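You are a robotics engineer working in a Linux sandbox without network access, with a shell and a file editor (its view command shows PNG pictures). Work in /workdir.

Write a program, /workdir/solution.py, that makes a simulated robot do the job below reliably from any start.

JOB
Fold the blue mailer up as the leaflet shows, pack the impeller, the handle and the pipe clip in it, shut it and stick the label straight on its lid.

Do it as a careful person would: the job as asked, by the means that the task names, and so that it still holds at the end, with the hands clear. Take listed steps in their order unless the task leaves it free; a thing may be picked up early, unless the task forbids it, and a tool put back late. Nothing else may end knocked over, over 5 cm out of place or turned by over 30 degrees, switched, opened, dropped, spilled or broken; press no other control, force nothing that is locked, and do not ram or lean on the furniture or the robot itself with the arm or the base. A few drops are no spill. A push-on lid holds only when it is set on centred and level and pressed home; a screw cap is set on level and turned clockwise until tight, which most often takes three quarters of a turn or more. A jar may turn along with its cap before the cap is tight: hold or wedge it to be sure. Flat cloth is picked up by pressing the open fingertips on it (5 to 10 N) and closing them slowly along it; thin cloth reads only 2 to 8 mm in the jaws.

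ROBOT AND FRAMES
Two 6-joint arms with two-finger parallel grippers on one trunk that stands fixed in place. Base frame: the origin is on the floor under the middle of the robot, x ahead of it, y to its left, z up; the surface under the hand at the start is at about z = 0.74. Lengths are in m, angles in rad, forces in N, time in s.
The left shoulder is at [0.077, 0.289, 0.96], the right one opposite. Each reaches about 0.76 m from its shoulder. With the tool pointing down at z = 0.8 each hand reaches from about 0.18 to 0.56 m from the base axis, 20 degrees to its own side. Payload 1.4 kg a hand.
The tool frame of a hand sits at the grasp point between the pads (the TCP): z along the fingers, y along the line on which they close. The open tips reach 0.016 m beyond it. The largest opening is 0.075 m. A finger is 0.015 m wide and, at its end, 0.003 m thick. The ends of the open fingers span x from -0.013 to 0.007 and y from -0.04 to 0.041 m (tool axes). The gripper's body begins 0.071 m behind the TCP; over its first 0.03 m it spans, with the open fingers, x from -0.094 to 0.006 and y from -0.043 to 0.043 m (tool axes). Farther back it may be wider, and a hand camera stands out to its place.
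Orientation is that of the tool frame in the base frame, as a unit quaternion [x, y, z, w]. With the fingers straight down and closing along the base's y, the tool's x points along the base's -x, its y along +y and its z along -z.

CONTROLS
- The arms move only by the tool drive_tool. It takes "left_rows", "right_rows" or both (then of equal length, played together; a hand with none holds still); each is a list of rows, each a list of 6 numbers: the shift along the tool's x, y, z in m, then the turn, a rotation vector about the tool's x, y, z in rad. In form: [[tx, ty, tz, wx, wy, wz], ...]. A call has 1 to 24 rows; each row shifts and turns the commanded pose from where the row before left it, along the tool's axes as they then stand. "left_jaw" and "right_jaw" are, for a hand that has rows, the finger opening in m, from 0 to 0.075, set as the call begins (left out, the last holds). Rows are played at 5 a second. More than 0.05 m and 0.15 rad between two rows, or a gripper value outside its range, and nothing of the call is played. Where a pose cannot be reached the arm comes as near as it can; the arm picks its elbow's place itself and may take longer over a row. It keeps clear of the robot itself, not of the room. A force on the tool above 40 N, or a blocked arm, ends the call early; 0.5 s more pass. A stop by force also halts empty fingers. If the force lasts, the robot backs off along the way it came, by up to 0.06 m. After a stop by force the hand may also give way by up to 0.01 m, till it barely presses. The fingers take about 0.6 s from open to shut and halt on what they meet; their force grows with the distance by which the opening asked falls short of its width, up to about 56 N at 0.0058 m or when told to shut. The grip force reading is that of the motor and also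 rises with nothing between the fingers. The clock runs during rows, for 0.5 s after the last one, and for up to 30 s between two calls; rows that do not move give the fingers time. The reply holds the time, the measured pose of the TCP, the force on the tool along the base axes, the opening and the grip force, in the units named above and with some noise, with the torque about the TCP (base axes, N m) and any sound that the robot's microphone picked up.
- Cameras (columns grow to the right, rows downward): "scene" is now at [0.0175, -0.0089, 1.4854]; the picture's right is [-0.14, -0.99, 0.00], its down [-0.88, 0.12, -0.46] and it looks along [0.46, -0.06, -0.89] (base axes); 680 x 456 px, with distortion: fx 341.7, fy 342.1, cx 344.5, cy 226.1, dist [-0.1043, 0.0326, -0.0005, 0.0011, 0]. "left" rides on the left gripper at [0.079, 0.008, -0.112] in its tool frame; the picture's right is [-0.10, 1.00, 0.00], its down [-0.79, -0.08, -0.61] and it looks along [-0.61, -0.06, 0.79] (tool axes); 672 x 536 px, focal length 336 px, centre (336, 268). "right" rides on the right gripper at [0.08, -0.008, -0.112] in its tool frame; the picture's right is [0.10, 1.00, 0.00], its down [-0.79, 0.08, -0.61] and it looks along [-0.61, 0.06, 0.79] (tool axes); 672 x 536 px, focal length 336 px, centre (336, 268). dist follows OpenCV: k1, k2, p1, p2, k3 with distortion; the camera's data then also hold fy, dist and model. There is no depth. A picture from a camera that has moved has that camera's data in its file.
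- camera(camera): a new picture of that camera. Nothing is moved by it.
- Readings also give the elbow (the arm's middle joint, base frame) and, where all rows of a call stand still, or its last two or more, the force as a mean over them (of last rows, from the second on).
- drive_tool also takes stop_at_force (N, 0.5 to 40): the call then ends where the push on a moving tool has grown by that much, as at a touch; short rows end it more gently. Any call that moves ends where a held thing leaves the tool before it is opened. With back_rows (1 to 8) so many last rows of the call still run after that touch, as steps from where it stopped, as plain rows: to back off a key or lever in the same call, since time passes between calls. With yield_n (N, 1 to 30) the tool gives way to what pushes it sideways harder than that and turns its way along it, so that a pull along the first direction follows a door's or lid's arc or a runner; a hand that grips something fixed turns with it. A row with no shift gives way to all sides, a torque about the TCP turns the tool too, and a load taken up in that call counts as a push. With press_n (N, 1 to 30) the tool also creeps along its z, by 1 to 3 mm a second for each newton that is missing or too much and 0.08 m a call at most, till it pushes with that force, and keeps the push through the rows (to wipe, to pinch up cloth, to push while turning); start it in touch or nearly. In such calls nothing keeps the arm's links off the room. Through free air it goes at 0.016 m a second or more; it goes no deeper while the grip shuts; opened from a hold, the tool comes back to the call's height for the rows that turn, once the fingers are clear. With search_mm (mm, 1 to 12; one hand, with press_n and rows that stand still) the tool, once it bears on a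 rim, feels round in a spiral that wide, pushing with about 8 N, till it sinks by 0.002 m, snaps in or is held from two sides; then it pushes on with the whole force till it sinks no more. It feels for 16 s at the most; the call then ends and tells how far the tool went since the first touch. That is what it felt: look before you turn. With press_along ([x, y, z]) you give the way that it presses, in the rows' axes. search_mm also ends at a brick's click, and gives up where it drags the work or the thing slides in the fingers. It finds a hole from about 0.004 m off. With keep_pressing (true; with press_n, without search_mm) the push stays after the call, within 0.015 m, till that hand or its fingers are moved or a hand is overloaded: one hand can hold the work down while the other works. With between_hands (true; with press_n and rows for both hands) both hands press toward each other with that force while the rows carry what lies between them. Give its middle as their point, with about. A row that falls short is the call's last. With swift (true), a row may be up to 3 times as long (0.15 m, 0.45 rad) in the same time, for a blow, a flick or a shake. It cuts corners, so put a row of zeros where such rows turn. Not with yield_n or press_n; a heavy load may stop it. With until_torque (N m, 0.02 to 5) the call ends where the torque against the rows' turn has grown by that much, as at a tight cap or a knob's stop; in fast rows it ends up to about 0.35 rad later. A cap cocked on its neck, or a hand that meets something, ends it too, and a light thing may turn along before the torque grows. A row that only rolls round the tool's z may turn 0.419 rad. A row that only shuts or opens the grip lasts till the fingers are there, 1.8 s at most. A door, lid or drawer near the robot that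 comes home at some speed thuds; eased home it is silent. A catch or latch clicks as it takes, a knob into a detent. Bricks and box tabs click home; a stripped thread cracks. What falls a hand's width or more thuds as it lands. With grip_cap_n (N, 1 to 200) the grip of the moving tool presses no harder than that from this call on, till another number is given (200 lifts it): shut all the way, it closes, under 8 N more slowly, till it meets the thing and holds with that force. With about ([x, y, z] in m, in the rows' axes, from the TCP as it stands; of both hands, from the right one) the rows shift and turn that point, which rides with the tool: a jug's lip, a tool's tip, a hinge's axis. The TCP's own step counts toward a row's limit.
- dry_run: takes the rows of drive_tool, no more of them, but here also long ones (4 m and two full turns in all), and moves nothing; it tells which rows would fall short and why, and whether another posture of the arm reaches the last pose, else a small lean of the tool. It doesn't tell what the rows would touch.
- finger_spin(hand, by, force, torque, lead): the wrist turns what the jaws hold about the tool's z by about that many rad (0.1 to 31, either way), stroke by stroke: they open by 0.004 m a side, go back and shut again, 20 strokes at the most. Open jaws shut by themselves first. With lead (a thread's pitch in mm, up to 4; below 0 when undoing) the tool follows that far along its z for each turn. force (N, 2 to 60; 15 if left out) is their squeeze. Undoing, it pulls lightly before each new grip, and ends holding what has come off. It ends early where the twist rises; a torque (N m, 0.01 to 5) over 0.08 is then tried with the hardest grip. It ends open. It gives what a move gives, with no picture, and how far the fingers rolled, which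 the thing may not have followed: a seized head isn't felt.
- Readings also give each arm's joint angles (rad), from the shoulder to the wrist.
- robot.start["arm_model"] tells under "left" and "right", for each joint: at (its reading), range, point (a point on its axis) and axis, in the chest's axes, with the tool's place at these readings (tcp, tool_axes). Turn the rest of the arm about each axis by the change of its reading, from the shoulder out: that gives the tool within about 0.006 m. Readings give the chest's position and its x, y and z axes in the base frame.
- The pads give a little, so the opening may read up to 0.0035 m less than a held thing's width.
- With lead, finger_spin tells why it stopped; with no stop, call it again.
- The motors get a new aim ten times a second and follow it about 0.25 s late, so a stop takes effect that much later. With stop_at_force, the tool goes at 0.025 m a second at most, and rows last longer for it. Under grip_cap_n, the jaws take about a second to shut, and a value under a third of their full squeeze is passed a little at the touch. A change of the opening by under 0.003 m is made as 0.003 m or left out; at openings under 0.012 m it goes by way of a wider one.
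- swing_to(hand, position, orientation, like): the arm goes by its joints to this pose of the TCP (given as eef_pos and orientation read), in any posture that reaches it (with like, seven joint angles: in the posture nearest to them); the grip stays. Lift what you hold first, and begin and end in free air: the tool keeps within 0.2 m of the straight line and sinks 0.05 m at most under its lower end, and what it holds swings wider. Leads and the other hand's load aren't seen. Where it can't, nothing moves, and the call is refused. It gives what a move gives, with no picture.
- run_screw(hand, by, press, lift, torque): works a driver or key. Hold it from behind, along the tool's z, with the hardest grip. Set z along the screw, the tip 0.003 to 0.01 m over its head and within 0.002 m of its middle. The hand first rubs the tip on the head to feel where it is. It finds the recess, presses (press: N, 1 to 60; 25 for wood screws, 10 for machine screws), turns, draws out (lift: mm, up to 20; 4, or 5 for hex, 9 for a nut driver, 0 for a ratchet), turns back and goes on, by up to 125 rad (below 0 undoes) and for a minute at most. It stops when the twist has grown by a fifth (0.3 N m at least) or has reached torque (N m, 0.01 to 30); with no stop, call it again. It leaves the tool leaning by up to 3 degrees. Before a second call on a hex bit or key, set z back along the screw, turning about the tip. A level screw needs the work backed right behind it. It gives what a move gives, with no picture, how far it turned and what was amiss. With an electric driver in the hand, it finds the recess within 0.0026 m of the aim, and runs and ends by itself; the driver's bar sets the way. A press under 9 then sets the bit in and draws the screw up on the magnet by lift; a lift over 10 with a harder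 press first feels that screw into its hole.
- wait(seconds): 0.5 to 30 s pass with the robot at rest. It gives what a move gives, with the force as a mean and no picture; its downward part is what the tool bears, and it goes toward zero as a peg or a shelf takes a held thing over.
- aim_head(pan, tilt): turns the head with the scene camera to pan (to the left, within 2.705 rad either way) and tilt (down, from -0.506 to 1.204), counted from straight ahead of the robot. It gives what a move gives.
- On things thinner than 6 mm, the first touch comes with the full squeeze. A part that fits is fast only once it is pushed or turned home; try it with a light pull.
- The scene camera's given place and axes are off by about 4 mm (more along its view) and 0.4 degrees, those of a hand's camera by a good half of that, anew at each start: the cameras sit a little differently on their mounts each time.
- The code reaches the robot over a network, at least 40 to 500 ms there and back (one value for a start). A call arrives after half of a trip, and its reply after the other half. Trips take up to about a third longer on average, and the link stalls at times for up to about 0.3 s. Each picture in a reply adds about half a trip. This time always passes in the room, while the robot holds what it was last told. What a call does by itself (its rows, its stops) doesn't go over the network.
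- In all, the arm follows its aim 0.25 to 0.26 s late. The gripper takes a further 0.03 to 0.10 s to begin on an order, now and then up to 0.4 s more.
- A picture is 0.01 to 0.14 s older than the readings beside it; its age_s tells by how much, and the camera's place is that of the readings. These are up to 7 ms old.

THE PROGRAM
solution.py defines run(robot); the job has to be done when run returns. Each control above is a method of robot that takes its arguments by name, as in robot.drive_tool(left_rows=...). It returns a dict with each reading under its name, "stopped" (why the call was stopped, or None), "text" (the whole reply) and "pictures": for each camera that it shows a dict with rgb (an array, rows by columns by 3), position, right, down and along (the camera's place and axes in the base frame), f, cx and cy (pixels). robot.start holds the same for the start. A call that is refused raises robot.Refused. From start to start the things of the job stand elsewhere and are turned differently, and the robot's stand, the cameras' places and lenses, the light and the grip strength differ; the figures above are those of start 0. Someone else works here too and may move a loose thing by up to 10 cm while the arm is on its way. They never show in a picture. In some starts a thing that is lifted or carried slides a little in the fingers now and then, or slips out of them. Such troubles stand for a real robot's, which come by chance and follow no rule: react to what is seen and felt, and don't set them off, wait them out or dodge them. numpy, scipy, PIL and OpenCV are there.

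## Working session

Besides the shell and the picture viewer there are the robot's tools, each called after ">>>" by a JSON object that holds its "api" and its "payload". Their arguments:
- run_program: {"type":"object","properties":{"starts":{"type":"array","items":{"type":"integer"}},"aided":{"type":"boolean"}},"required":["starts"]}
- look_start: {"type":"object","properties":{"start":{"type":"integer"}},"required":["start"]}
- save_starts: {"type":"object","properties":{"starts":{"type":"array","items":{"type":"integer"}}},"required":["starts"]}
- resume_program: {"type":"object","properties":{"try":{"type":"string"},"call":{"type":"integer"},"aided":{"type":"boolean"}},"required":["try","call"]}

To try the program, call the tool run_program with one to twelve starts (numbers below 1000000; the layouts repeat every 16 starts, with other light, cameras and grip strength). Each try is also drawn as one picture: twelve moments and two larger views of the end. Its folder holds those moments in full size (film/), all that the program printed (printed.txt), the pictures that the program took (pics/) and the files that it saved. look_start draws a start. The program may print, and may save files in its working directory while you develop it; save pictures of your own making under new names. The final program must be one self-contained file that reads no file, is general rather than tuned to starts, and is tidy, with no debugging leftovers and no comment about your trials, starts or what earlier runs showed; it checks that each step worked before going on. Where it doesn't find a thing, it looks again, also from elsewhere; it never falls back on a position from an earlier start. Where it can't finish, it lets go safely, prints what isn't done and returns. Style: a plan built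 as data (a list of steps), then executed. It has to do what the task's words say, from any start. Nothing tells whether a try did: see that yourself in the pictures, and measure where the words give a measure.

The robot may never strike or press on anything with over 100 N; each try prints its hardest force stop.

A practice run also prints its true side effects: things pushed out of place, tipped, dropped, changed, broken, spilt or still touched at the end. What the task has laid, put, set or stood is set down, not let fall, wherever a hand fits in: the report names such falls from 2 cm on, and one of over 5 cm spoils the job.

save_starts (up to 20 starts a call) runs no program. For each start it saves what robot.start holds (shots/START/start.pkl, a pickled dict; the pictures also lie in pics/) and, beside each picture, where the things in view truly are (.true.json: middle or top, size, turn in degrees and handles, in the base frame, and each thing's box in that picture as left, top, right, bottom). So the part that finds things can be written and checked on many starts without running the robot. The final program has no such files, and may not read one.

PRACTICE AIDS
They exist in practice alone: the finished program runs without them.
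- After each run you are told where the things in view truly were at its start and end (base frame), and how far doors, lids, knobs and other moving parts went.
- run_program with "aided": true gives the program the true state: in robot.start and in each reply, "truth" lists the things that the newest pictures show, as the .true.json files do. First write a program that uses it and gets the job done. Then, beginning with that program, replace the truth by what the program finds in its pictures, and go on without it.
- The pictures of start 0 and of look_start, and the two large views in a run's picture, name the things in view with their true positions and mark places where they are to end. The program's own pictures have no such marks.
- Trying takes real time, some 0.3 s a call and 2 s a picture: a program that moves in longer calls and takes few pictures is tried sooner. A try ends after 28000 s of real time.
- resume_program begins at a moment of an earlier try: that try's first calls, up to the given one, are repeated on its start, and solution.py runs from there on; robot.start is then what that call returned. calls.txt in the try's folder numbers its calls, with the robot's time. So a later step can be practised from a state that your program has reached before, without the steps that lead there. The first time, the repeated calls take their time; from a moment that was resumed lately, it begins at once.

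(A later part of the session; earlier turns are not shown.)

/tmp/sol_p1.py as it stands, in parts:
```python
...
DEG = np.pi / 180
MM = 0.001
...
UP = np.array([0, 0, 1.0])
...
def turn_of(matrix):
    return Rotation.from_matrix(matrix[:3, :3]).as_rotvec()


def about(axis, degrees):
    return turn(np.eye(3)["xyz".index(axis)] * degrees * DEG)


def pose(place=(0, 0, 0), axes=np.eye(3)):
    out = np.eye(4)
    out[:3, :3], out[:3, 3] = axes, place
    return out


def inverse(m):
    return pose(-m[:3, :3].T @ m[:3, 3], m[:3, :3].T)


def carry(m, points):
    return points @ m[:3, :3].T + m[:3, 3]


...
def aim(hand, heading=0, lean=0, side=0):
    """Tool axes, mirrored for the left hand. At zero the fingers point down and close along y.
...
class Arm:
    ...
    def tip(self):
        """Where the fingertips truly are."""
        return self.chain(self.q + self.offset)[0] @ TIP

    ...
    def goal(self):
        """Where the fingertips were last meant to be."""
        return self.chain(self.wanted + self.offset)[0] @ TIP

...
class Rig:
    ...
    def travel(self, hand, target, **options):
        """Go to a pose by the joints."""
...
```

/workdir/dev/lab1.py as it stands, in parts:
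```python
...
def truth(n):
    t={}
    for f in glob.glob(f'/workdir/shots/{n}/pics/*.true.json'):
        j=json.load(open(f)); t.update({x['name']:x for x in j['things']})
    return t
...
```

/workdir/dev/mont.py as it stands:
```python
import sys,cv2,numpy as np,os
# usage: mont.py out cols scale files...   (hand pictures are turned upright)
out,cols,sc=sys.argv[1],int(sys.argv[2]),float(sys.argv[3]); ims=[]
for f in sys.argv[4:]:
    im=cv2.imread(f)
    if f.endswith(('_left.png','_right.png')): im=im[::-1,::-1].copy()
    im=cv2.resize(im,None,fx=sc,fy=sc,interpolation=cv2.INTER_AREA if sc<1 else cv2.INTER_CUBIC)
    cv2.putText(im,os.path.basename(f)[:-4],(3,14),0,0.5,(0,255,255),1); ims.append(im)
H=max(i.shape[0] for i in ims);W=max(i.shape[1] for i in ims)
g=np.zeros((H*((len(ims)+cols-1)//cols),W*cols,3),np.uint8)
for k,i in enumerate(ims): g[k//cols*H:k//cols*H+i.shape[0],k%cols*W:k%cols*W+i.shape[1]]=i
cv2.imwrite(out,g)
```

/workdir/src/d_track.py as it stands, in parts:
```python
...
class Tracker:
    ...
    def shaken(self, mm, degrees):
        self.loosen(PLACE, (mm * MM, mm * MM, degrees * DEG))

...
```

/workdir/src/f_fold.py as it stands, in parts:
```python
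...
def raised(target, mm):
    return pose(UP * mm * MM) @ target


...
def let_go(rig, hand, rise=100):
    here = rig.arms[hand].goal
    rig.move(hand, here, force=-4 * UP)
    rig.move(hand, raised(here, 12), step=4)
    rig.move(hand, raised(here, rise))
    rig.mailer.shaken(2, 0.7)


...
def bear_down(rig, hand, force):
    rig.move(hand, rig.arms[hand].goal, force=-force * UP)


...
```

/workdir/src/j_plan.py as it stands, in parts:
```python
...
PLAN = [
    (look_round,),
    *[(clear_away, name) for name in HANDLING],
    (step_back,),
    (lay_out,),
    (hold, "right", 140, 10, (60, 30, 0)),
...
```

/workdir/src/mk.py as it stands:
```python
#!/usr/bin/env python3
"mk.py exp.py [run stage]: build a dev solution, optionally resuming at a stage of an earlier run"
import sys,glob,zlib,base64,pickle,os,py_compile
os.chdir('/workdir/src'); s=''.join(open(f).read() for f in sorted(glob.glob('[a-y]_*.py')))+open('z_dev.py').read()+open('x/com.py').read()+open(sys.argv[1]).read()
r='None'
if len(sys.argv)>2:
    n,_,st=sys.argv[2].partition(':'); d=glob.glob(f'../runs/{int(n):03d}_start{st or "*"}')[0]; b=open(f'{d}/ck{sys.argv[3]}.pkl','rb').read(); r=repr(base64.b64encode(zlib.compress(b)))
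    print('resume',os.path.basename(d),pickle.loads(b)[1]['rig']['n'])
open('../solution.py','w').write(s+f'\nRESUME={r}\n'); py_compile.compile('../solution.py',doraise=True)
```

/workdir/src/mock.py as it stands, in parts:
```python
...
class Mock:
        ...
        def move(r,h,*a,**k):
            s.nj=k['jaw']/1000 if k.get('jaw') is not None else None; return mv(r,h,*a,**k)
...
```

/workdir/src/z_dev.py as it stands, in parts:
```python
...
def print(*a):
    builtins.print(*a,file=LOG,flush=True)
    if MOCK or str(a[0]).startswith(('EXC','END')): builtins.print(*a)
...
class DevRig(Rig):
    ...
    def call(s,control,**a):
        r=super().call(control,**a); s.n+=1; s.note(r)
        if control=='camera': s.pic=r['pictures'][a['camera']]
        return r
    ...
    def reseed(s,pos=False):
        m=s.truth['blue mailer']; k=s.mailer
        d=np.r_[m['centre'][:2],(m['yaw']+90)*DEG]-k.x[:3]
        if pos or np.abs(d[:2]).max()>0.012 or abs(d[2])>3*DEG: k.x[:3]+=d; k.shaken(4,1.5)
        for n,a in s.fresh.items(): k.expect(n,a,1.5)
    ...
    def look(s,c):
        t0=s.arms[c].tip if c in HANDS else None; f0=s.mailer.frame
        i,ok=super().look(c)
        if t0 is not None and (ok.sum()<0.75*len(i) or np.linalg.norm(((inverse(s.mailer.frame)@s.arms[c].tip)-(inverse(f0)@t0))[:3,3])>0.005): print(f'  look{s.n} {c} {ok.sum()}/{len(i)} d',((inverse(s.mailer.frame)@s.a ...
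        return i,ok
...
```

View /tmp/m.png

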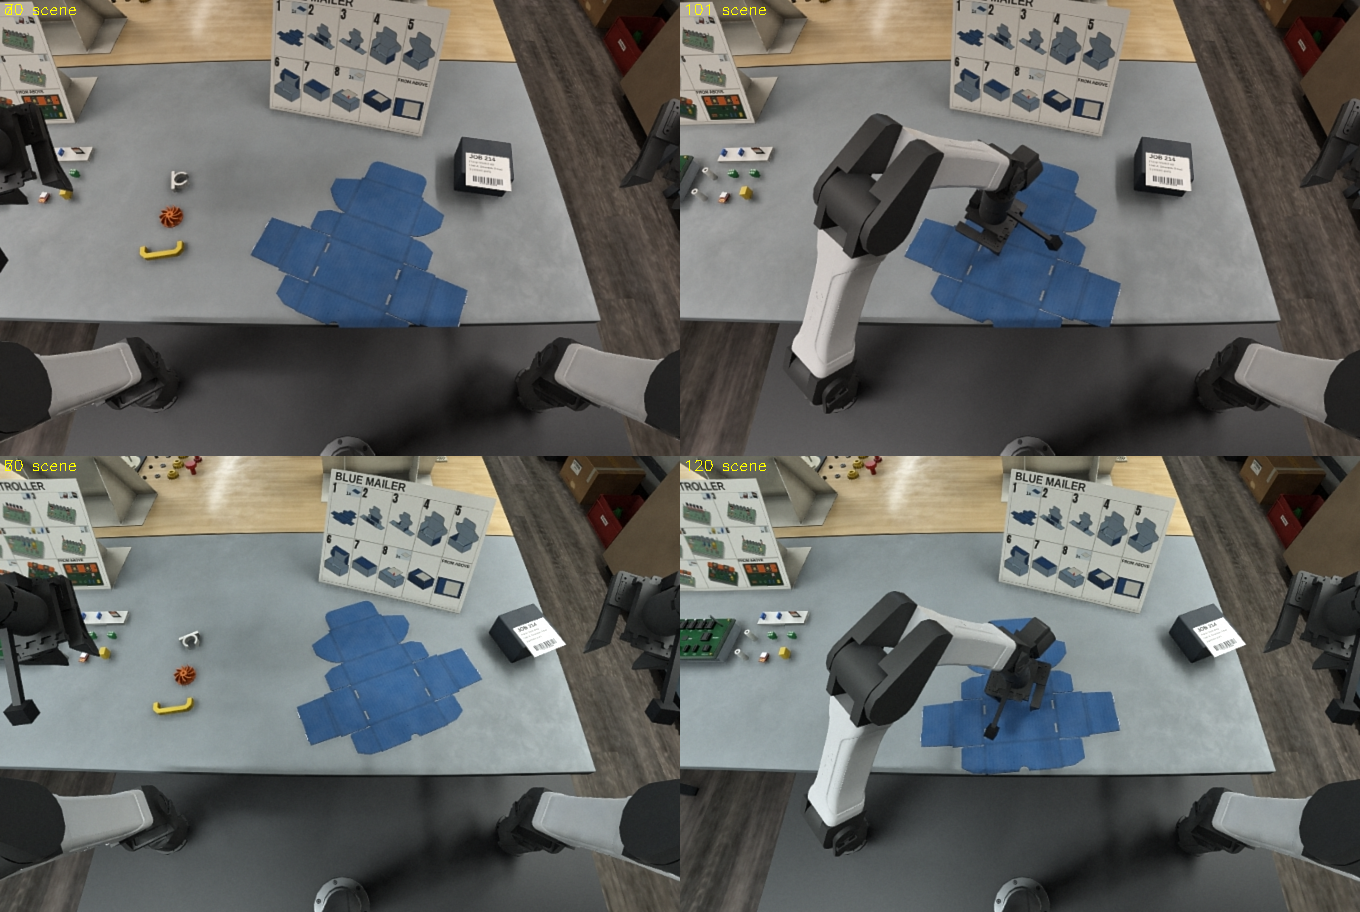

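```bash
cd /workdir/src && cat > x/s1.py <<'E'
def tb(rig):
    rig.call('camera',camera='scene'); m=rig.truth['blue mailer']; return np.r_[np.array(m['centre'][:2])*1e3,m['yaw']+90]
def trial(rig,hand,spot,att,jaw,force,way):
    arm=rig.arms[hand]
    rig.look('scene')
    p=pose(carry(rig.mailer.frame,np.multiply(spot,MM)),aim(hand,*att))
    rig.travel(hand,raised(p,60),jaw=jaw)
    rig.look(hand)
    p=pose(carry(rig.mailer.frame,np.multiply(spot,MM)),aim(hand,*att))
    rig.move(hand,raised(p,9),step=15,settle=1)
    rig.move(hand,p,step=3,force=-4*UP)
    bear_down(rig,hand,force)
    b0,t0=tb(rig),arm.tip
    for k in (1,0):
        d=np.array([way[0],way[1],0])*MM
        q=pose(p[:3,3]+k*d,about('z',k*way[2])@p[:3,:3])
        n=np.linalg.norm(d)+1e-9
        rig.move(hand,q,step=10,swing=4,force=0.4*force*d/n*(2*k-1)-force*UP)
        b1,t1=tb(rig),arm.tip
        print(spot,att,jaw,force,'hand',(t1-t0)[:2,3]*1e3,round(turn_of(t1@inverse(t0))[2]/DEG,1),'box',b1-b0,'F',arm.force)
        b0,t0=b1,t1
    rig.move(hand,pose(arm.tip[:3,3],arm.goal[:3,:3]),force=-3*UP)
    let_go(rig,hand,80)
    rig.mailer.shaken(15,6)
    rig.reseed(True)
H='right'
DEV=PLAN[:5]+[(trial,H,(0,0,3),(20,0),75,12,(0,50,0)),(trial,H,(0,0,3),(20,15),75,12,(0,50,0)),(trial,H,(0,0,3),(20,35),75,12,(0,50,0)),(trial,H,(0,0,3),(20,-15),75,12,(0,50,0)),
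 (trial,H,(0,0,3),(20,0),0,12,(0,50,0)),(trial,H,(0,0,3),(20,0),75,5,(0,50,0)),(trial,H,(0,0,3),(20,0),75,25,(0,50,0)),(trial,H,(0,0,3),(20,0),75,12,(-50,0,0)),(trial,H,(0,0,3),(20,0,25),0,12,(0,50,0)),
 (trial,H,(0,0,3),(20,0),75,12,(0,0,25)),(trial,H,(0,122,3),(100,0),75,12,(0,0,-25)),(stop,)]
E
./mk.py x/s1.py 91:0 5
```

```text
resume 091_start0 70
```

>>> {"api": "resume_program", "payload": {"try": "091_start0", "call": 70, "aided": true}}

```text
start 0: the program ran to its end; ended at 437 s after 173 calls; force stops 0; side effects: none; picture: runs/092_start0/film.png
truly, at the start (base frame, m): blue mailer middle [0.395, -0.12, 0.741], turned -68.0 degrees; impeller middle [0.401, 0.254, 0.748], turned -122.0 degrees; blue mailer inside top [0.399, -0.118, 0.743], turned -68.0 degrees; handle middle [0.273, 0.15, 0.748], turned -152.0 degrees; pipe clip middle [0.431, 0.106, 0.748], turned 1.0 degrees; label middle [0.517, -0.489, 0.815], turned -67.0 degrees; blue mailer left inner wall middle [0.321, 0.062, 0.741], turned to 0.0 degrees (shut 90.0, open 0.0); blue mailer right front ear middle [0.354, -0.256, 0.741], turned to -0.0 degrees (shut 90.0, open 0.0); blue mailer front wall middle [0.312, -0.154, 0.741], turned to 0.0 degrees (shut 90.0, open 0.0); blue mailer left wall top middle [0.335, 0.028, 0.741], turned to 0.0 degrees (shut 90.0, open 0.0); blue mailer right outer wall middle [0.441, -0.233, 0.741], turned to -0.0 degrees (shut 90.0, open 0.0); blue mailer left outer wall middle [0.349, -0.006, 0.741], turned to -0.0 degrees (shut 90.0, open 0.0); blue mailer right wall top middle [0.455, -0.268, 0.741], turned to 0.0 degrees (shut 90.0, open 0.0); blue mailer left back ear middle [0.436, 0.016, 0.741], turned to 0.0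 degrees (shut 90.0, open 0.0); blue mailer right inner wall middle [0.469, -0.302, 0.741], turned to 0.0 degrees (shut 90.0, open 0.0); blue mailer left front ear middle [0.271, -0.052, 0.741], turned to -0.0 degrees (shut 90.0, open 0.0)
truly, at the end (base frame, m): blue mailer middle [0.435, -0.102, 0.742], turned -64.0 degrees; impeller middle [0.441, 0.405, 0.748], turned 159.0 degrees; blue mailer inside top [0.439, -0.1, 0.743], turned -64.0 degrees; handle middle [0.351, 0.413, 0.748], turned 100.0 degrees; pipe clip middle [0.544, 0.412, 0.748], turned 117.0 degrees; label middle [0.517, -0.489, 0.815], turned -67.0 degrees; blue mailer left outer wall middle [0.381, 0.008, 0.742], turned to -0.0 degrees (shut 90.0, open 0.0); blue mailer left wall top middle [0.365, 0.042, 0.742], turned to 0.1 degrees (shut 90.0, open 0.0); blue mailer left inner wall middle [0.349, 0.075, 0.742], turned to 0.0 degrees (shut 90.0, open 0.0); blue mailer left front ear middle [0.307, -0.042, 0.742], turned to 0.1 degrees (shut 90.0, open 0.0); blue mailer left back ear middle [0.467, 0.037, 0.742], turned to 0.1 degrees (shut 90.0, open 0.0); blue mailer front wall middle [0.354, -0.141, 0.742], turned to 0.1 degrees (shut 90.0, open 0.0); blue mailer back wall middle [0.517, -0.062, 0.742], turned to -0.0 degrees (shut 90.0, open 0.0); blue mailer left lid wing middle [0.551, 0.069, 0.742], turned to 0.0 degrees (shut 90.0, open 0.0); blue mailer lid middle [0.596, -0.022, 0.742], turned to -0.0 degrees (shut 90.0, open 0.0); blue mailer right outer wall middle [0.489, -0.212, 0.742], turned to -0.0 degrees (shut 90.0, open 0.0)
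truly, parts that move: blue mailer left inner wall turns from 90 (shut) to 0 (open) degrees: 0 at the start, 0 to 0 on the way, 0 at the end; blue mailer right front ear turns from 90 (shut) to 0 (open) degrees: -0 at the start, -0 to 0.1 on the way, 0.1 at the end; blue mailer front wall turns from 90 (shut) to 0 (open) degrees: 0 at the start, 0 to 0.1 on the way, 0.1 at the end; blue mailer left wall top turns from 90 (shut) to 0 (open) degrees: 0 at the start, 0 to 0.1 on the way, 0.1 at the end; blue mailer right outer wall turns from 90 (shut) to 0 (open) degrees: -0 at the start, -0 to 0.1 on the way, -0 at the end; blue mailer left outer wall turns from 90 (shut) to 0 (open) degrees: -0 at the start, -0 to 0.1 on the way, -0 at the end; blue mailer right wall top turns from 90 (shut) to 0 (open) degrees: 0 at the start, 0 to 0 on the way, 0 at the end; blue mailer left back ear turns from 90 (shut) to 0 (open) degrees: 0 at the start, 0 to 0.1 on the way, 0.1 at the end
END 16 243
```

```bash
cd /workdir && grep -v '^==' runs/092_start0/log.txt | cut -c1-200
```

```text
(0, 0, 3) (20, 0) 75 12 hand [ 4.7 56.9] -0.2 box [ 6. 41.  0.] F [-3.2 -6.3 12.7]
(0, 0, 3) (20, 0) 75 12 hand [ -0.  -57.6] -0.1 box [ -4. -40.   1.] F [4.  5.5 8.5]
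(0, 0, 3) (20, 15) 75 12 hand [ 3.1 54.1] 0.6 box [ 3. 41. -2.] F [-2.  -5.8 12.5]
(0, 0, 3) (20, 15) 75 12 hand [  0.2 -55.6] -0.8 box [ -1. -38.   1.] F [1.7 6.1 9.2]
(0, 0, 3) (20, 35) 75 12 hand [ 4.5 56.1] 1.0 box [ 9. 43. -1.] F [-1.9 -7.6 15. ]
(0, 0, 3) (20, 35) 75 12 hand [ -0.5 -56.4] -1.3 box [ -1. -39.   1.] F [1.2 5.4 8.9]
(0, 0, 3) (20, -15) 75 12 hand [ 2.6 53.1] -0.5 box [ 5. 40. -1.] F [-3.6 -7.7 12.3]
(0, 0, 3) (20, -15) 75 12 hand [  4.5 -52. ] 0.7 box [ -1. -39.   1.] F [3.7 6.5 9.7]
(0, 0, 3) (20, 0) 0 12 hand [ 4.4 53.1] 0.3 box [ 4. 45. -2.] F [-3.2 -6.5  9.4]
(0, 0, 3) (20, 0) 0 12 hand [ -0.4 -60.2] -0.2 box [ -3. -48.   2.] F [3.  6.2 8.8]
(0, 0, 3) (20, 0) 75 5 hand [ 5.5 55. ] 0.4 box [ 2. 34. -2.] F [-4.1 -5.1  5.6]
(0, 0, 3) (20, 0) 75 5 hand [ -0.2 -53.3] -0.6 box [ -3. -25.   1.] F [3.9 4.3 3. ]
(0, 0, 3) (20, 0) 75 25 hand [ 3.2 57.2] -0.2 box [ 6. 45.  0.] F [ -1.7 -10.4  24.9]
(0, 0, 3) (20, 0) 75 25 hand [  0.5 -62.6] 0.0 box [  1. -47.   1.] F [ 2.3  8.2 19.3]
(0, 0, 3) (20, 0) 75 12 hand [-51.3   0.6] -0.2 box [-42.  -1.   1.] F [ 6.2 -0.3  9.5]
(0, 0, 3) (20, 0) 75 12 hand [60.6  0.3] 1.0 box [47.  5. -1.] F [-7.2 -1.5 10.7]
(0, 0, 3) (20, 0, 25) 0 12 hand [ 2.3 51.9] 0.3 box [ 3. 44. -1.] F [-2.5 -6.3 12.5]
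(0, 0, 3) (20, 0, 25) 0 12 hand [  3.3 -51.3] -0.6 box [  0. -41.   1.] F [ 3.3  5.3 10.6]
(0, 0, 3) (20, 0) 75 12 hand [7.9 4.7] 23.4 box [1. 0. 0.] F [4.6 1.7 9.6]
(0, 0, 3) (20, 0) 75 12 hand [-4.5 -4.9] -21.6 box [ 0.  1. -1.] F [2.  1.  9.9]
(0, 122, 3) (100, 0) 75 12 hand [0.3 5.4] -22.7 box [-8. -4. -4.] F [-3.3 -1.8 11.5]
(0, 122, 3) (100, 0) 75 12 hand [-2.  -1.3] 21.0 box [16.  2.  8.] F [ 0.7  1.8 10.6]
END 16 243
```

```bash
cd /workdir && grep -l "stroke left\|stroke right" runs/0[78]*/log.txt runs/090*/log.txt; for r in $(grep -l "shoved" runs/0[78]*/log.txt | head -3); do echo $r; grep -A6 "^stroke" $r | cut -c1-160 | head -24; done; cat src/c_model.py
```

```text
# ---------------------------------------------------------------- the mailer

CARD = 3 * MM


def die_line():
    """Each panel of the flat blank: parent, a point and the axis of its crease, outline.

    Millimetres; x runs from the front wall to the lid, y to the left. The outline begins with the
    crease to the parent."""
    panels = {
        "base": (None, None, None, [(-56.5, -88.4), (56.5, -88.4), (56.5, 88.4), (-56.5, 88.4)]),
        "front": ("base", (-56.5, 0), (0, 1), [(-56.5, -85), (-56.5, 85), (-124, 85), (-124, -85)]),
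        "back": ("base", (56.5, 0), (0, -1), [(56.5, 85), (56.5, -85), (124.5, -85), (124.5, 85)]),
        "lid": ("back", (124.5, 0), (0, -1), [(124.5, 77.5), (124.5, -77.5), (234.3, -77.5), (234.3, 77.5)]),
        "tuck": ("lid", (234.3, 0), (0, -1), [(234.3, 72.6), (234.3, -72.6), (276, -72.6), (290, -66.7),
                                              (295.8, -52.6), (295.8, 52.6), (290, 66.7), (276, 72.6)]),
    }
    ear = [(60, 85), (121, 85), (121, 111), (106, 137), (60, 137)]
    sided = {
        "outer": ("base", [(-58, 88.4), (58, 88.4), (58, 156.5), (-58, 156.5)]),
        "top": ("{} outer", [(-54, 156.5), (54, 156.5), (54, 163.2), (-54, 163.2)]),
        "inner": ("{} top", [(-53.7, 163.2), (53.7, 163.2), (51, 228.5), (-51, 228.5)]),
        "front ear": ("front", [(-x, y) for x, y in ear]),
        "back ear": ("back", ear),
        "wing": ("lid", [(126, 77.5), (226.6, 77.5), (207, 135.7), (172, 135.7), (153, 122), (137, 102)]),
    }
    for side, s in SIGN.items():
        for name, (parent, outline) in sided.items():
            panels[f"{side} {name}"] = (parent.format(side), (0, s * outline[0][1]), (s, 0),
                                        [(x, s * y) for x, y in outline])
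    return panels


class Panel:
    def __init__(self, name, parent, point, axis, outline):
        self.name, self.parent = name, parent
        if parent:
            self.point, self.axis = np.r_[point, 0] * MM, np.r_[axis, 0.0]
        self.corners = np.c_[outline, np.zeros(len(outline))] * MM
        sides = np.roll(self.corners, -1, 0) - self.corners
        self.normals = np.cross(sides, (0, 0, 1)) / np.linalg.norm(sides, axis=1)[:, None]
        self.normals *= np.sign((self.corners[0] - self.corners.mean(0)) @ self.normals[0])
        self.reach = (self.normals * self.corners).sum(1)
        rim = []
        for k, (corner, side) in enumerate(zip(self.corners, sides)):
            n = max(1, int(np.linalg.norm(side) / 0.004))
            rim += [(*(corner + side * (i + 0.5) / n), *self.normals[k]) for i in range(n)]
        self.rim = np.array(rim)


PANELS = {name: Panel(name, *data) for name, data in die_line().items()}
CREASES = list(PANELS)[1:]


def rim_points():
    """Points along all outlines: place, outward normal, panel, whether the card is cut there."""
    rim = np.vstack([p.rim for p in PANELS.values()])
    owner = np.concatenate([np.full(len(p.rim), k) for k, p in enumerate(PANELS.values())])
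    beyond = rim[:, :3] + rim[:, 3:] * 0.5 * MM
    cut = ~np.any([(beyond @ p.normals.T < p.reach).all(1) for p in PANELS.values()], 0)
    keep = ~((rim[:, 0] < -0.12) & (np.abs(rim[:, 1]) < 0.013))
    keep &= ~((np.abs(rim[:, 1]) > 0.228) & (np.abs(np.abs(rim[:, 0]) - 0.029) < 0.012))
    return rim[keep, :3], rim[keep, 3:], owner[keep], cut[keep]


def hangs_on(name, crease):
    return name is not None and (name == crease or hangs_on(PANELS[name].parent, crease))


RIM, RIM_OUT, RIM_PANEL, RIM_CUT = rim_points()
RIM_MOVED = np.array([[hangs_on(name, crease) for crease in CREASES] for name in PANELS])[RIM_PANEL]


def panel_poses(frame, angles):
    poses = {"base": frame @ pose((0, 0, CARD / 2))}
    for name, angle in zip(CREASES, angles):
        panel = PANELS[name]
        poses[name] = poses[panel.parent] @ pivot(panel.point, panel.axis * angle)
    return poses


def first_hit(poses, eye, points):
    """Where the rays from the eye through the points first meet the card (1 is at the point)."""
    nearest = np.full(len(points), np.inf)
    for name, m in poses.items():
        panel, origin, rays = PANELS[name], (eye - m[:3, 3]) @ m[:3, :3], (points - eye) @ m[:3, :3]
        t = (np.copysign(CARD / 2, origin[2]) - origin[2]) / (rays[:, 2] + 1e-12)
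        inside = ((origin + t[:, None] * rays) @ panel.normals.T < panel.reach).all(1) & (t > 0)
        nearest = np.where(inside, np.minimum(nearest, t), nearest)
    return nearest

grep: runs/0[78]*/log.txt: No such file or directory
grep: runs/090*/log.txt: No such file or directory
grep: runs/0[78]*/log.txt: No such file or directory
```

```bash
cd /workdir/src && cat d_track.py
```

```text
# ---------------------------------------------------------------- seeing

class View:
    """A picture with its lens, its colours evened out, and the camera's pose."""

    def __init__(self, name, picture):
        self.name = name
        self.focus = np.array([picture["f"], picture.get("fy", picture["f"])])
        self.centre = np.array([picture["cx"], picture["cy"]])
        self.dist = np.array(picture.get("dist", np.zeros(5)))
        axes = np.c_[picture["right"], picture["down"], picture["along"]]
        self.told = pose(picture["position"], Rotation.from_matrix(axes).as_matrix())
        self.pose = self.told
        rgb = cv2.GaussianBlur(np.asarray(picture["rgb"]).astype(np.float32), (0, 0), 0.6)
        spread = (rgb.max(2) - rgb.min(2)) / (rgb.max(2) + 1)
        grey = rgb[(spread < 0.3) & (rgb.mean(2) > 70)]
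        white = np.median(grey / grey.mean(1)[:, None], 0) if len(grey) > 2000 else np.ones(3)
        self.rgb = rgb / white.astype(np.float32)
        self.blue = self.rgb[..., 2] - self.rgb[..., 0]
        self.tint = self.blue / (self.rgb[..., 2] + self.rgb[..., 0] + 20)
        self.hidden = np.zeros(self.blue.shape, np.uint8)

    @property
    def eye(self):
        return self.pose[:3, 3]

    def depth(self, points):
        return (points - self.eye) @ self.pose[:3, 2]

    def project(self, points):
        local = (points - self.eye) @ self.pose[:3, :3]
        x, y = (local[:, :2] / np.maximum(local[:, 2:], 0.005)).T
        k1, k2, p1, p2, k3 = self.dist
        r = np.minimum(x * x + y * y, 2.0)
        gain = 1 + k1 * r + k2 * r * r + k3 * r ** 3
        flat = np.c_[x * gain + 2 * p1 * x * y + p2 * (r + 2 * x * x),
                     y * gain + p1 * (r + 2 * y * y) + 2 * p2 * x * y]
        return flat * self.focus + self.centre

    def hide(self, hulls):
        """Mark what the robot's own parts cover."""
        self.hidden[:] = 0
        for corners in hulls:
            corners = corners[self.depth(corners) > 0.015]
            if len(corners) > 2:
                outline = cv2.convexHull(np.clip(self.project(corners), -9000, 9000).astype(np.int32))
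                cv2.fillConvexPoly(self.hidden, outline, 1)
        self.hidden = cv2.dilate(self.hidden, np.ones((7, 7), np.uint8))

    def weigh(self):
        """A coarse map: 1 where the picture is blue, -1 where it isn't, 0 where it can't tell."""
        self.shrink = 4 if self.name in HANDS else 2
        evidence = np.clip((self.tint - 0.17) / 0.08, -1, 1) * (1 - self.hidden)
        evidence[(evidence < 0) & (self.rgb.max(2) < 45)] = 0
        self.evidence = cv2.resize(evidence, None, fx=1 / self.shrink, fy=1 / self.shrink, interpolation=cv2.INTER_AREA)

    def paint(self, mask, corners):
        """Add a convex polygon to a mask of the coarse map's size."""
        depth = self.depth(corners) - 0.02
        if depth.min() < 0:
            after, beyond = np.roll(corners, -1, 0), np.roll(depth, -1)
            cuts = corners + (after - corners) * (depth / (depth - beyond + 1e-12))[:, None]
            corners = np.stack([corners, cuts], 1)[np.c_[depth >= 0, depth * beyond < 0]]
        if len(corners) > 2:
            pixels = (self.project(corners) + 0.5) / self.shrink - 0.5
            cv2.fillConvexPoly(mask, np.round(pixels * 8).astype(np.int32), 1, shift=3)

    def sample(self, image, pixels, outside=0.0, order=1):
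        return map_coordinates(image, [pixels[..., 1], pixels[..., 0]], order=order, cval=outside)

    def covered(self, pixels):
        return self.sample(self.hidden, pixels, 1, 0) > 0

    def blue_ends(self, pixels, normals, radius):
        """How far along each normal the blue ends, the nearest such place within radius, or nan."""
        steps = np.arange(-np.ceil(radius.max()) - 3, np.ceil(radius.max()) + 3.1, 0.5)
        line = pixels[:, None] + normals[:, None] * steps[None, :, None]
        blue, tint, covered = self.sample(self.blue, line), self.sample(self.tint, line), self.covered(line)
        n = len(steps)

        def at(values, k):
            return values[:, 6 + k:n - 6 + k]

        inside = (at(blue, -3) + at(blue, -5)) / 2
        good = (at(tint, -4) > 0.22) & (at(tint, -6) > 0.22) & ~at(covered, -4) & ~at(covered, 4)
        good &= np.minimum(at(tint, 2), at(tint, 4)) < 0.55 * at(tint, -5)
        good &= np.minimum(at(blue, 2), at(blue, 4)) < 0.5 * inside
        slope = [at(blue, k - 1) - at(blue, k + 1) for k in (-1, 0, 1)]
        good &= (slope[1] >= slope[0]) & (slope[1] > slope[2]) & (slope[1] > 0.17 * inside)
        found = steps[6:-6] + 0.25 * (slope[0] - slope[2]) / np.minimum(slope[0] - 2 * slope[1] + slope[2], -1e-3)
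        found = np.where(good & (np.abs(steps[6:-6]) <= radius[:, None]), found, np.inf)
        best = found[np.arange(len(found)), np.abs(found).argmin(1)]
        return np.where(np.isfinite(best), best, np.nan)


PLACE = np.arange(3)
ANGLE = {name: 3 + k for k, name in enumerate(CREASES)}
OFFSET = {hand: 3 + len(CREASES) + 6 * k + np.arange(6) for k, hand in enumerate(HANDS)}
MOUNT = {name: 15 + len(CREASES) + 6 * k + np.arange(6) for k, name in enumerate(HANDS + ("scene",))}
PLAY = np.array([6, 5, 7, 6, 4, 4]) * 1e-3


class Tracker:
    """A Kalman filter over the mailer's place and creases and the errors of arms and cameras.

    It fits the outlines of the panels to the edges of the blue in a picture."""

    def __init__(self, arms):
        self.arms = arms
        sigma = np.full(MOUNT["scene"][-1] + 1, 0.3 * DEG)
        for hand in HANDS:
            sigma[OFFSET[hand]] = 0.02, 0.025, 0.025, 0.025, 0.035, 0.04
            sigma[MOUNT[hand]] = [0.002] * 3 + [0.25 * DEG] * 3
        sigma[MOUNT["scene"]] = [0.003, 0.003, 0.005] + [0.35 * DEG] * 3
        self.x, self.cov = np.zeros(len(sigma)), np.diag(sigma ** 2)
        self.seen_at = {hand: (arms[hand].q, arms[hand].load) for hand in HANDS}
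        self.holder = self.held_at = None

    @property
    def frame(self):
        return pose((*self.x[:2], TABLE), turn((0, 0, self.x[2])))

    @property
    def poses(self):
        return panel_poses(self.frame, self.x[3:3 + len(CREASES)])

    def posed(self, name, *degrees):
        """The pose that a panel would have with its crease, and those of its forebears, at these angles."""
        angles, crease = self.x[3:3 + len(CREASES)].copy(), name
        for value in degrees:
            angles[CREASES.index(crease)], crease = value * DEG, PANELS[crease].parent
        return panel_poses(self.frame, angles)[name]

    def distance(self, points, frame=None):
        """How far points are from the card, with the mailer as it lies or in another frame."""
        gaps = []
        for name, m in panel_poses(self.frame if frame is None else frame, self.x[3:3 + len(CREASES)]).items():
            local = carry(inverse(m), points)
            beside = np.maximum((local @ PANELS[name].normals.T - PANELS[name].reach).max(1), 0)
            gaps.append(np.hypot(beside, local[:, 2]))
        return np.min(gaps, 0) - CARD / 2

    def angle(self, name):
        return self.x[ANGLE[name]] / DEG

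    def doubt(self, name):
        return np.sqrt(self.cov[ANGLE[name], ANGLE[name]]) / DEG

    def loosen(self, index, sigma):
        self.cov[index, index] += np.square(sigma)

    def expect(self, name, degrees, within):
        k = ANGLE[name]
        self.cov[k, :] = self.cov[:, k] = 0
        self.x[k], self.cov[k, k] = degrees * DEG, (within * DEG) ** 2

    def shaken(self, mm, degrees):
        self.loosen(PLACE, (mm * MM, mm * MM, degrees * DEG))

    def ride(self, hand):
        """From now on the mailer moves with this hand, or with none."""
        self.holder, self.held_at = hand, hand and self.arms[hand].q

    def follow_holder(self):
        if self.holder:
            arm = self.arms[self.holder]
            before, now = (arm.chain(q + arm.offset)[0] for q in (self.held_at, arm.q))
            spin = turn_of(now[:3, :3] @ before[:3, :3].T)[2]
            self.x[:2] = (now[:3, 3] + turn((0, 0, spin)) @ (self.frame - before)[:3, 3])[:2]
            self.x[2] += spin
            self.held_at = arm.q

    def place_camera(self, view):
        """Put the view where the camera truly is; returns the axes and points of the arm's joints."""
        mount = self.x[MOUNT[view.name]]
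        view.pose = view.told @ pose(mount[:3], turn(mount[3:]))
        for hand, arm in self.arms.items():
            arm.offset = self.x[OFFSET[hand]]
        if view.name in HANDS:
            arm = self.arms[view.name]
            true, points, axes = arm.chain(arm.q + arm.offset)
            view.pose = true @ inverse(arm.chain(arm.q)[0]) @ view.pose
            return axes, points

    def prepare(self, view):
        if view.name in HANDS:
            arm, (q, load) = self.arms[view.name], self.seen_at[view.name]
            self.loosen(OFFSET[view.name], PLAY * min(1.3, 0.15 + np.linalg.norm(arm.q - q) / 0.5))
            self.loosen(OFFSET[view.name], np.minimum(0.012, 0.25 * np.abs(arm.load - load)))
            self.seen_at[view.name] = arm.q, arm.load
        self.place_camera(view)
        hulls = [] if view.name in HANDS else [np.array(list(product((0, PLINTH[0] + 0.008), np.linspace(-0.46, 0.46, 9), PLINTH[1:])))]
        for hand, arm in self.arms.items():
            parts, camera = arm.hulls()
            hulls += parts[:3] if hand == view.name else parts + [camera]
        view.hide(hulls)
        view.weigh()

    def outline(self, view, wanted=slice(None)):
        """The rim points that should show as edges: index, place, pixel, normal, pixels per metre."""
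        poses = self.poses
        index = np.arange(len(RIM))[wanted]
        m = np.array(list(poses.values()))[RIM_PANEL[index]]
        points = np.einsum("nij,nj->ni", m[:, :3, :3], RIM[index]) + m[:, :3, 3]
        out, face = np.einsum("nij,nj->ni", m[:, :3, :3], RIM_OUT[index]), m[:, :3, 2]
        sight = view.eye - points
        far = np.linalg.norm(sight, axis=1)
        sight /= far[:, None]
        facing = (face * sight).sum(1)
        points = points + face * np.sign(facing)[:, None] * CARD / 2
        across = np.cross(np.cross(out, face), sight)
        across *= (np.sign((across * out).sum(1)) / (np.linalg.norm(across, axis=1) + 1e-9))[:, None]
        pixels = view.project(points)
        along = view.project(points + np.cross(out, face) * MM) - pixels
        normals = along[:, ::-1] * (1, -1) / (np.linalg.norm(along, axis=1)[:, None] + 1e-9)
        scale = ((view.project(points + across * MM) - pixels) * normals).sum(1) / MM
        normals *= np.sign(scale)[:, None]
        scale = np.abs(scale)
        gap = across * (3 / (scale + 1e-9))[:, None]
        ok = (view.depth(points) > 0.03) & (np.abs(facing) > 0.12) & ~view.covered(pixels)
        ok &= np.abs(first_hit(poses, view.eye, points - gap) - 1) * far < 0.001 + 5 / (scale * np.abs(facing) + 1e-9)
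        behind = first_hit(poses, view.eye, points + gap)
        ok &= np.isinf(behind) | (RIM_CUT[index] & ((out * sight).sum(1) * CARD * scale > 1.2) & (behind > 1))
        return index[ok], points[ok], pixels[ok], normals[ok], (across * scale[:, None])[ok]

    def slopes(self, view, index, points, gain):
        """How each edge moves in the picture with each unknown."""
        moment = np.cross(points, gain)

        def turning(axes, pivots):
            return moment @ axes.T + gain @ np.cross(pivots, axes).T

        poses, jac = self.poses, np.zeros((len(index), len(self.x)))
        jac[:, :2] = gain[:, :2]
        jac[:, 2:3] = turning(np.array([[0, 0, 1.0]]), self.frame[:3, 3])
        axes = np.array([poses[n][:3, :3] @ PANELS[n].axis for n in CREASES])
        pivots = np.array([carry(poses[n], PANELS[n].point) for n in CREASES])
        jac[:, 3:3 + len(CREASES)] = turning(axes, pivots) * RIM_MOVED[index]
        if view.name in HANDS:
            jac[:, OFFSET[view.name]] = -turning(*self.place_camera(view))
        jac[:, MOUNT[view.name]] = -np.c_[gain @ view.pose[:3, :3], turning(view.pose[:3, :3].T, view.eye)]
        return jac

    def fit(self, view, wanted=slice(None), rounds=9):
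        """Update from one picture. Returns, for the rim points in view, their index and whether they match."""
        start, prior = self.x.copy(), np.linalg.inv(self.cov)
        information = prior
        for k in range(rounds):
            self.place_camera(view)
            index, points, pixels, normals, gain = self.outline(view, wanted)
            if len(index) < 8:
                return index, np.zeros(len(index), bool)
            jac, scale = self.slopes(view, index, points, gain), np.linalg.norm(gain, axis=1)
            noise = np.hypot(0.5, scale * np.where(RIM_CUT[index], 0.5, 1.2) * MM)
            spread = np.sqrt(((jac @ self.cov) * jac).sum(1)) * 0.6 ** k
            miss = view.blue_ends(pixels, normals, np.clip(3 * spread, 1.5 + 2 * noise, 45))
            ok = np.isfinite(miss)
            step, loose = np.zeros(len(start)), np.hypot(noise, 0.6 * spread)[ok]
            for _ in range(4):
                weight = 0.25 / noise[ok] ** 2 / (1 + ((miss[ok] - jac[ok] @ step) / loose) ** 2) ** 2
                weight *= (noise[ok] / loose) ** 1
                information = prior + jac[ok].T @ (weight[:, None] * jac[ok])
                step = np.linalg.solve(information, jac[ok].T @ (weight * miss[ok]) + prior @ (start - self.x))
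            self.x = self.x + step
        self.cov = np.linalg.inv(information)
        self.place_camera(view)
        return index, np.abs(np.nan_to_num(miss, nan=99)) < 0.7 + 1.5 * noise

    def overlap(self, view, k=None, steps=(0,)):
        """How well the panels cover the blue and nothing else, with unknown k changed by each of the steps."""
        poses, still = self.poses, np.zeros(view.evidence.shape, np.uint8)
        corners = {name: carry(m, PANELS[name].corners) for name, m in poses.items()}
        crease = CREASES[k - 3] if k is not None and k > 2 else None
        moving = [name for name in PANELS if crease is None or hangs_on(name, crease)]
        for name in PANELS.keys() - moving:
            view.paint(still, corners[name])
        scores = []
        for step in steps:
            if crease:
                panel = PANELS[crease]
                change = pivot(carry(poses[crease], panel.point), poses[crease][:3, :3] @ panel.axis * step)
            else:
                change = pivot(self.frame[:3, 3], (0, 0, step)) if k == 2 else pose(np.eye(3)[k or 0] * step)
            mask = still.copy()
            for name in moving:
                view.paint(mask, carry(change, corners[name]))
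            scores.append(cv2.sumElems(view.evidence * mask)[0])
        return np.array(scores)

    def agreement(self, view):
        """The share of blue where the mailer should show, or 1 if little of it is in view."""
        mask = np.zeros(view.evidence.shape, np.uint8)
        for name, m in self.poses.items():
            view.paint(mask, carry(m, PANELS[name].corners))
        seen = view.evidence[mask > 0]
        return (np.maximum(seen, 0).sum() + 100) / (np.abs(seen).sum() + 100)

    def relocate(self, view, xs, ys, yaws):
        """Search the mailer, folded as it is, from a grid of places. Returns how well it fits there."""
        def score(place):
            self.x[PLACE] = place
            return self.overlap(view)[0]

        def climb(place):
            for size in (1, 0.5, 0.25, 0.12):
                steps = size * np.vstack([np.zeros(3), np.diag([0.03, 0.03, 0.25]), -np.diag([0.03, 0.03, 0.25])])
                for _ in range(6):
                    k = np.argmax([score(place + step) for step in steps])
                    place = place + steps[k]
                    if k == 0:
                        break
            return place

        starts = sorted(product(xs, ys, np.multiply(yaws, DEG)), key=score)[-8:]
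        self.x[PLACE] = max((climb(np.array(place)) for place in starts), key=score)
        self.x[2] = (self.x[2] + np.pi) % (2 * np.pi) - np.pi
        self.cov[PLACE, :] = self.cov[:, PLACE] = 0
        self.shaken(8, 3)
        self.update(view)
        return self.agreement(view)

    def surprise(self, view):
        """The one change of the place or of a crease that explains the blue best: gain, unknown, new value."""
        options = []
        for k in range(3 + len(CREASES)):
            if k < 2:
                steps = np.array([-25, -16, -10, -5, 5, 10, 16, 25]) * MM
            elif k == 2:
                steps = np.array([-9, -5, -2.5, 2.5, 5, 9]) * DEG
            else:
                steps = np.array([-100, -80, -60, -45, -33, -24, -16, -10, -5, 5, 10, 16, 24, 33, 45, 60, 80]) * DEG
                steps = steps[np.abs(self.x[k] + steps - 66 * DEG) < 80 * DEG]
            scores = self.overlap(view, k, np.r_[0, steps])
            gains = scores[1:] - scores[0] - 8 * np.log1p(steps ** 2 / self.cov[k, k]) - 10 * np.abs(steps)
            options.append((gains.max(), k, self.x[k] + steps[gains.argmax()]))
        return max(options)

    def update(self, view):
        """Update from one picture, giving up beliefs that it plainly contradicts. Returns as fit does."""
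        start, cov = self.x.copy(), self.cov.copy()
        result = self.fit(view)
        for _ in range(4):
            gain, k, value = self.surprise(view)
            if gain < 0:
                break
            kept, score = (self.x, self.cov), self.overlap(view)[0] + result[1].sum()
            start[k], cov[k, :], cov[:, k] = value, 0, 0
            cov[k, k] = (4 * MM if k < 2 else 2 * DEG if k == 2 else 5 * DEG) ** 2
            self.x, self.cov = start.copy(), cov.copy()
            other = self.fit(view)
            if self.overlap(view)[0] + other[1].sum() < score + 20:
                self.x, self.cov = kept
                self.place_camera(view)
                break
            result = other
        return result

    def find(self, view, name, low, high):
        """Search a crease's angle between two bounds; returns how many points of its outline show."""
        moved = RIM_MOVED[:, CREASES.index(name)]
        before, scores = self.angle(name), {}
        self.fit(view, ~moved, 6)
        for degrees in np.arange(low, high + 1, 1.5):
            self.x[ANGLE[name]] = degrees * DEG
            index, _, pixels, normals, gain = self.outline(view, moved)
            if len(index):
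                radius = 1.5 + 2.5 * MM * np.linalg.norm(gain, axis=1)
                near = np.nan_to_num(1 - (view.blue_ends(pixels, normals, radius) / radius) ** 2)
                scores[degrees] = (near - 0.25).sum()
        if not scores or max(scores.values()) < 3:
            self.expect(name, before, (high - low) / 4)
            return 0
        self.expect(name, max(scores, key=scores.get), 3)
        index, match = self.fit(view)
        return int(match[moved[index]].sum())
```

```bash
cd /workdir && ls runs | head -100 | tr '\n' ' '; for r in $(grep -l "shoved" runs/0[78]*/printed.txt | head -3); do echo $r; grep -A6 "^stroke" $r | cut -c1-160 | head -24; done; cat src/mock.py
```

```text
002_start0 003_start0 004_start0 005_start0 006_start0 007_start0 008_start0 009_start0 010_start0 011_start0 012_start0 013_start0 014_start5 015_start0 016_start0 017_start14 018_start11 019_start11 020_start11 021_start11 022_start11 023_start11 024_start11 025_start11 026_start11 027_start11 028_start11 029_start11 030_start11 031_start11 032_start11 033_start11 034_start11 035_start11 036_start11 037_start11 038_start11 039_start11 040_start11 041_start11 042_start11 043_start11 044_start11 045_start11 046_start11 047_start11 048_start11 049_start11 050_start11 051_start11 052_start11 053_start11 054_start11 055_start11 056_start11 057_start11 058_start11 059_start11 060_start11 061_start11 062_start11 063_start11 064_start11 065_start11 066_start11 067_start11 068_start11 069_start11 070_start11 071_start11 072_start11 073_start11 074_start11 075_start11 076_start11 077_start11 078_start11 079_start12 080_start12 081_start12 082_start12 083_start12 084_start12 085_start12 086_start11 087_start11 088_start11 089_start11 090_start11 091_start0 091_start1 091_start15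 091_start9 092_start0 runs/087_start11/printed.txt
stroke left [ 0.   0.  68.5] [ 2.6 -0.  -9.7] 4 #512 box(405,63,1) e(-1,6,0) li=90 lo=90 lt=89
  look514 left 149/204 d [ 1.  -0.1  1.1]
  slid #520 l:[-2.5 -0.3 70.7] F[-1  7  8] j74.9/0 box(405,63,1) e(12,-61,26) back=91 front=89 lw=89 lid=91 ri=86 ro=90 rt=93 rw=94 tuck=88
  slid #522 l:[-8.2  0.6 70.8] F[-3  6  9] j74.9/0 box(405,63,1) e(17,-59,25) 
  slid #524 l:[-5.1 -0.8 71.3] F[-2  7  9] j74.6/0 box(405,63,1) e(10,-62,25) rfe=90
shoved #530 box(405,63,1) e(11,-61,25) 
stroke left [ 0.   0.  68.5] [ 2.3 -1.1 -9.7] 2 #530 
  look532 left 165/208 d [-5.   2.4 -0.9]
  slid #538 l:[ 2.2  1.1 69.6] F[-3  3 12] j74.9/0 
  slid #540 l:[ 3.3  0.4 69.8] F[-2  5 10] j74.9/0 
  slid #542 l:[ 2.6  3.4 69.7] F[-3  7 10] j74.9/0 box(405,63,1) e(14,-64,29) 
shoved #549 
== 42 take_label @549 t=1129.7
runs/088_start11/printed.txt
stroke left [ 0.   0.  68.5] [ 2.6 -0.  -9.7] 4 #512 box(405,63,1) e(-1,6,0) li=90 lo=90 lt=89
  look514 left 146/205 d [1.2 0.1 0.6]
  slid #520 l:[-1.9  2.5 70. ] F[-1  5  8] j74.9/0 box(422,-6,25) e(-6,5,3) back=91 front=89 lw=89 lid=91 ri=86 ro=90 rt=93 rw=94 tuck=88
  slid #522 l:[ 1.9  3.1 69.8] F[-4  4  9] j74.9/0 box(422,-6,25) e(-8,6,1) 
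  slid #524 l:[-7.4  3.5 69.6] F[-6  6  9] j74.9/0 box(432,-6,27) e(-1,9,0) 
shoved #531 box(432,-6,27) e(-3,2,0) 
== 42 take_label @531 t=1096.9
"kinematic stand-in for the robot: catches exceptions, unreachable poses and keep-clear hits. usage: mock.py start"
import sys,os,pickle,json,glob,io,contextlib
sys.path[:0]=['/workdir','/workdir/dev']; os.chdir('/workdir/dev'); import geo
os.makedirs('/tmp/mock',exist_ok=True); os.chdir('/tmp/mock')
import solution as S, numpy as np
S.MOCK=True
import g2; os.chdir('/tmp/mock')
S.fit_sheet=lambda v,p,o,s:(p,1.0)
def _reloc(t,*a):
    m=M0.rig.truth['blue mailer']; t.x[:3]=*m['centre'][:2],((m['yaw']+270)%360-180)*S.DEG; return 1
S.Tracker.relocate=_reloc; S.Tracker.agreement=lambda t,v:1
S.Tracker.update=lambda t,v:(np.arange(200),np.ones(200,bool))
def _search(t,v,c,r,least=0):
    if t.pose is None: T=M0.rig.truth[t.name]; lab=t.name=='label'; t.pose=S.pose(T['centre'],S.about('z',T['yaw']+90*lab))@S.pose((-0.0455*lab,0,0))
    t.score=1; return True
S.Thing.search=_search
_sd=S.set_down
def set_down(rig,part,end):
    part.pose=rig.arms['left'].goal*0+end@S.inverse(M0.at)@S.on_table(part); _sd(rig,part,end)
S.set_down=set_down
S.Tracker.surprise=lambda t,v:(-1,0,0)
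S.Tracker.find=lambda t,v,n,lo,hi:(t.expect(n,t.angle(n),0.5),99)[1]
class Mock:
    class Refused(Exception): pass
    def __init__(s,n):
        s.start=pickle.load(open(f'/workdir/shots/{n}/start.pkl','rb')); t={}
        for f in glob.glob(f'/workdir/shots/{n}/pics/*.true.json'):
            j=json.load(open(f)); t.update({x['name']:x for x in(j if isinstance(j,list) else j['things'])})
        s.start['truth']=list(t.values()); s.said=set()
        s.X={h:S.inverse(S.Arm(h,s.start).chain(S.Arm(h,s.start).q)[0])@S.View(h,s.start['pictures'][h]).told for h in S.HANDS}
    def attach(s,rig):
        s.rig=rig; rig.seed=False; s.q={h:a.q for h,a in rig.arms.items()}; s.jaw={h:a.jaw for h,a in rig.arms.items()}
        cm=S.Arm.commands
        def commands(arm,path,forces,*x):
            q=arm.wanted; out=cm(arm,path,forces,*x); o=rig.arms[S.OTHER[arm.hand]]; B=geo.full(o.hand,o.goal,o.wanted,o.jaw)
            for M,qc in list(zip(path,out))[::2]+[(path[-1],out[-1])]:
                C=geo.full(arm.hand,arm.chain(qc)[0]@S.TIP,qc,arm.jaw); Bc=geo.full(o.hand,o.chain(o.sent)[0]@S.TIP,o.sent,o.jaw)
                q=arm.solve(M,q); M0=M; M=arm.chain(q+arm.offset)[0]@S.TIP; bent=np.linalg.norm(S.turn_of(M0[:3,:3].T@M[:3,:3]))/S.DEG; A=geo.full(arm.hand,M,q,arm.jaw); l=geo.hand(arm.hand,arm.jaw)[1]; n=len(l)
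                fr=rig.mailer.poses; hc=g2.handclear(arm.hand,M,s.jaw[arm.hand] if s.nj is None else s.nj,fr); hc.pop('plate'); hc.pop('table'); hc.update({'L'+k:d.min() for k,d in g2.pd(fr,A[n:]).items()})
                for k,v,lim in(*[(k,v,0.003) for k,v in hc.items()],('cplate',geo.plate(C[:n,:3]).min(),0.010),('clink',(geo.plate(C[n:,:3])-C[n:,3]).min(),0.018),('carm',geo.armarm(C[::2],Bc[::2]),0.015),('plate',geo.plate(A[:n,:3]).min(),0.008),('arm',geo.armarm(A[::2],B[::2]),0.015),('feeder',(S.to_feeder(rig,A[:,:3])-A[:,3]).min() if rig.label.pose is not None and S.DEV[rig.stage][0] is not S.take_label else 1,0.012),('table',A[:n][l>1,2].min()-0.74,0.008),('bent',-bent/1000,-0.001)):
                    if v<lim: s.warn(rig,arm.hand,k,v,M)
            return out
        S.Arm.commands=commands; mv=S.Rig.move
        def move(r,h,*a,**k):
            s.nj=k['jaw']/1000 if k.get('jaw') is not None else None; return mv(r,h,*a,**k)
        S.Rig.move=move
    nj=None; W={}
    def warn(s,rig,h,k,v,M):
        key=(rig.stage,h,k); p=S.carry(S.inverse(rig.mailer.frame),M[:3,3])*1e3; w=s.W.setdefault(key,[9,None,rig.n,rig.n]); w[3]=rig.n
        if v<w[0]: w[:2]=v,p
    def reply(s):
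        r=dict(stopped=None,text='',t=0)
        for h,a in s.rig.arms.items():
            q=np.zeros(7); q[S.JOINTS]=s.q[h]; r.update({h+'_joint angles':q,h+'_eef_pos':a.chain(s.q[h])[0][:3,3],h+'_force':[0,0,0],h+'_gripper_width':0.009 if abs(s.jaw[h]-0.007)<1e-6 else s.jaw[h],h+'_grasp_force':33})
        return r
    def drive_tool(s,**k):
        for h in S.HANDS:
            if h+'_rows' in k:
                R=np.array(k[h+'_rows']); assert len(R)<=24 and np.linalg.norm(R[:,:3],axis=1).max()<0.05 and np.linalg.norm(R[:,3:],axis=1).max()<0.15
                s.q[h]=s.rig.arms[h].wanted; s.jaw[h]=k.get(h+'_jaw',s.jaw[h])
        if k.get('grip_cap_n')==22:
            s.at=s.rig.arms['left'].goal; s.jaw['left']=min((np.linalg.norm((p.pose-s.at)[:2,3]),S.HANDLING[n].width/1e3) for n,p in s.rig.parts.items())[1]
        r=s.reply()
        if abs(k.get('left_jaw',0)-0.013)<1e-9 or abs(k.get('right_jaw',0)-0.013)<1e-9: r['text']='heard: click, click'
        return r
    def swing_to(s,**k): return s.reply()
    def wait(s,seconds): return s.reply()
    def aim_head(s,pan,tilt): return s.reply()
    def camera(s,camera):
        p=dict(s.start['pictures'][camera]); p['rgb']=p['rgb']*0+120
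        if camera in S.HANDS:
            M=s.rig.arms[camera].chain(s.q[camera])[0]@s.X[camera]; p.update(position=M[:3,3],right=M[:3,0],down=M[:3,1],along=M[:3,2])
        return dict(stopped=None,text='',pictures={camera:p})
o=io.StringIO()
M0=Mock(int(sys.argv[1]))
with contextlib.redirect_stdout(o): S.run(M0)
for l in o.getvalue().split('\n'):
    if l.startswith('EXC') or len(sys.argv)>2: print(l)
    elif l.startswith('=='):
        k=int(l.split()[1]); w=[f"{h[0]}:{n} {v[0]*1e3:.0f}@{v[2]}-{v[3]}({v[1][0]:.0f},{v[1][1]:.0f},{v[1][2]:.0f})" for (st,h,n),v in Mock.W.items() if st==k and(len(sys.argv)<2 or os.environ.get('ALL') or n in('cplate','clink','carm','plate','arm','bent','table','feeder'))]
        if w or os.environ.get('V'): print(l.split(' t=')[0][:50],*w)
```

```bash
cd /workdir && python3 dev/mont.py /tmp/m.png 2 1 runs/091_start15/film/10_144s.png runs/091_start15/film/11_167s.png; python3 -c "
from PIL import Image; print(Image.open('/tmp/m.png').size)"
```

```text
(1280, 400)
```

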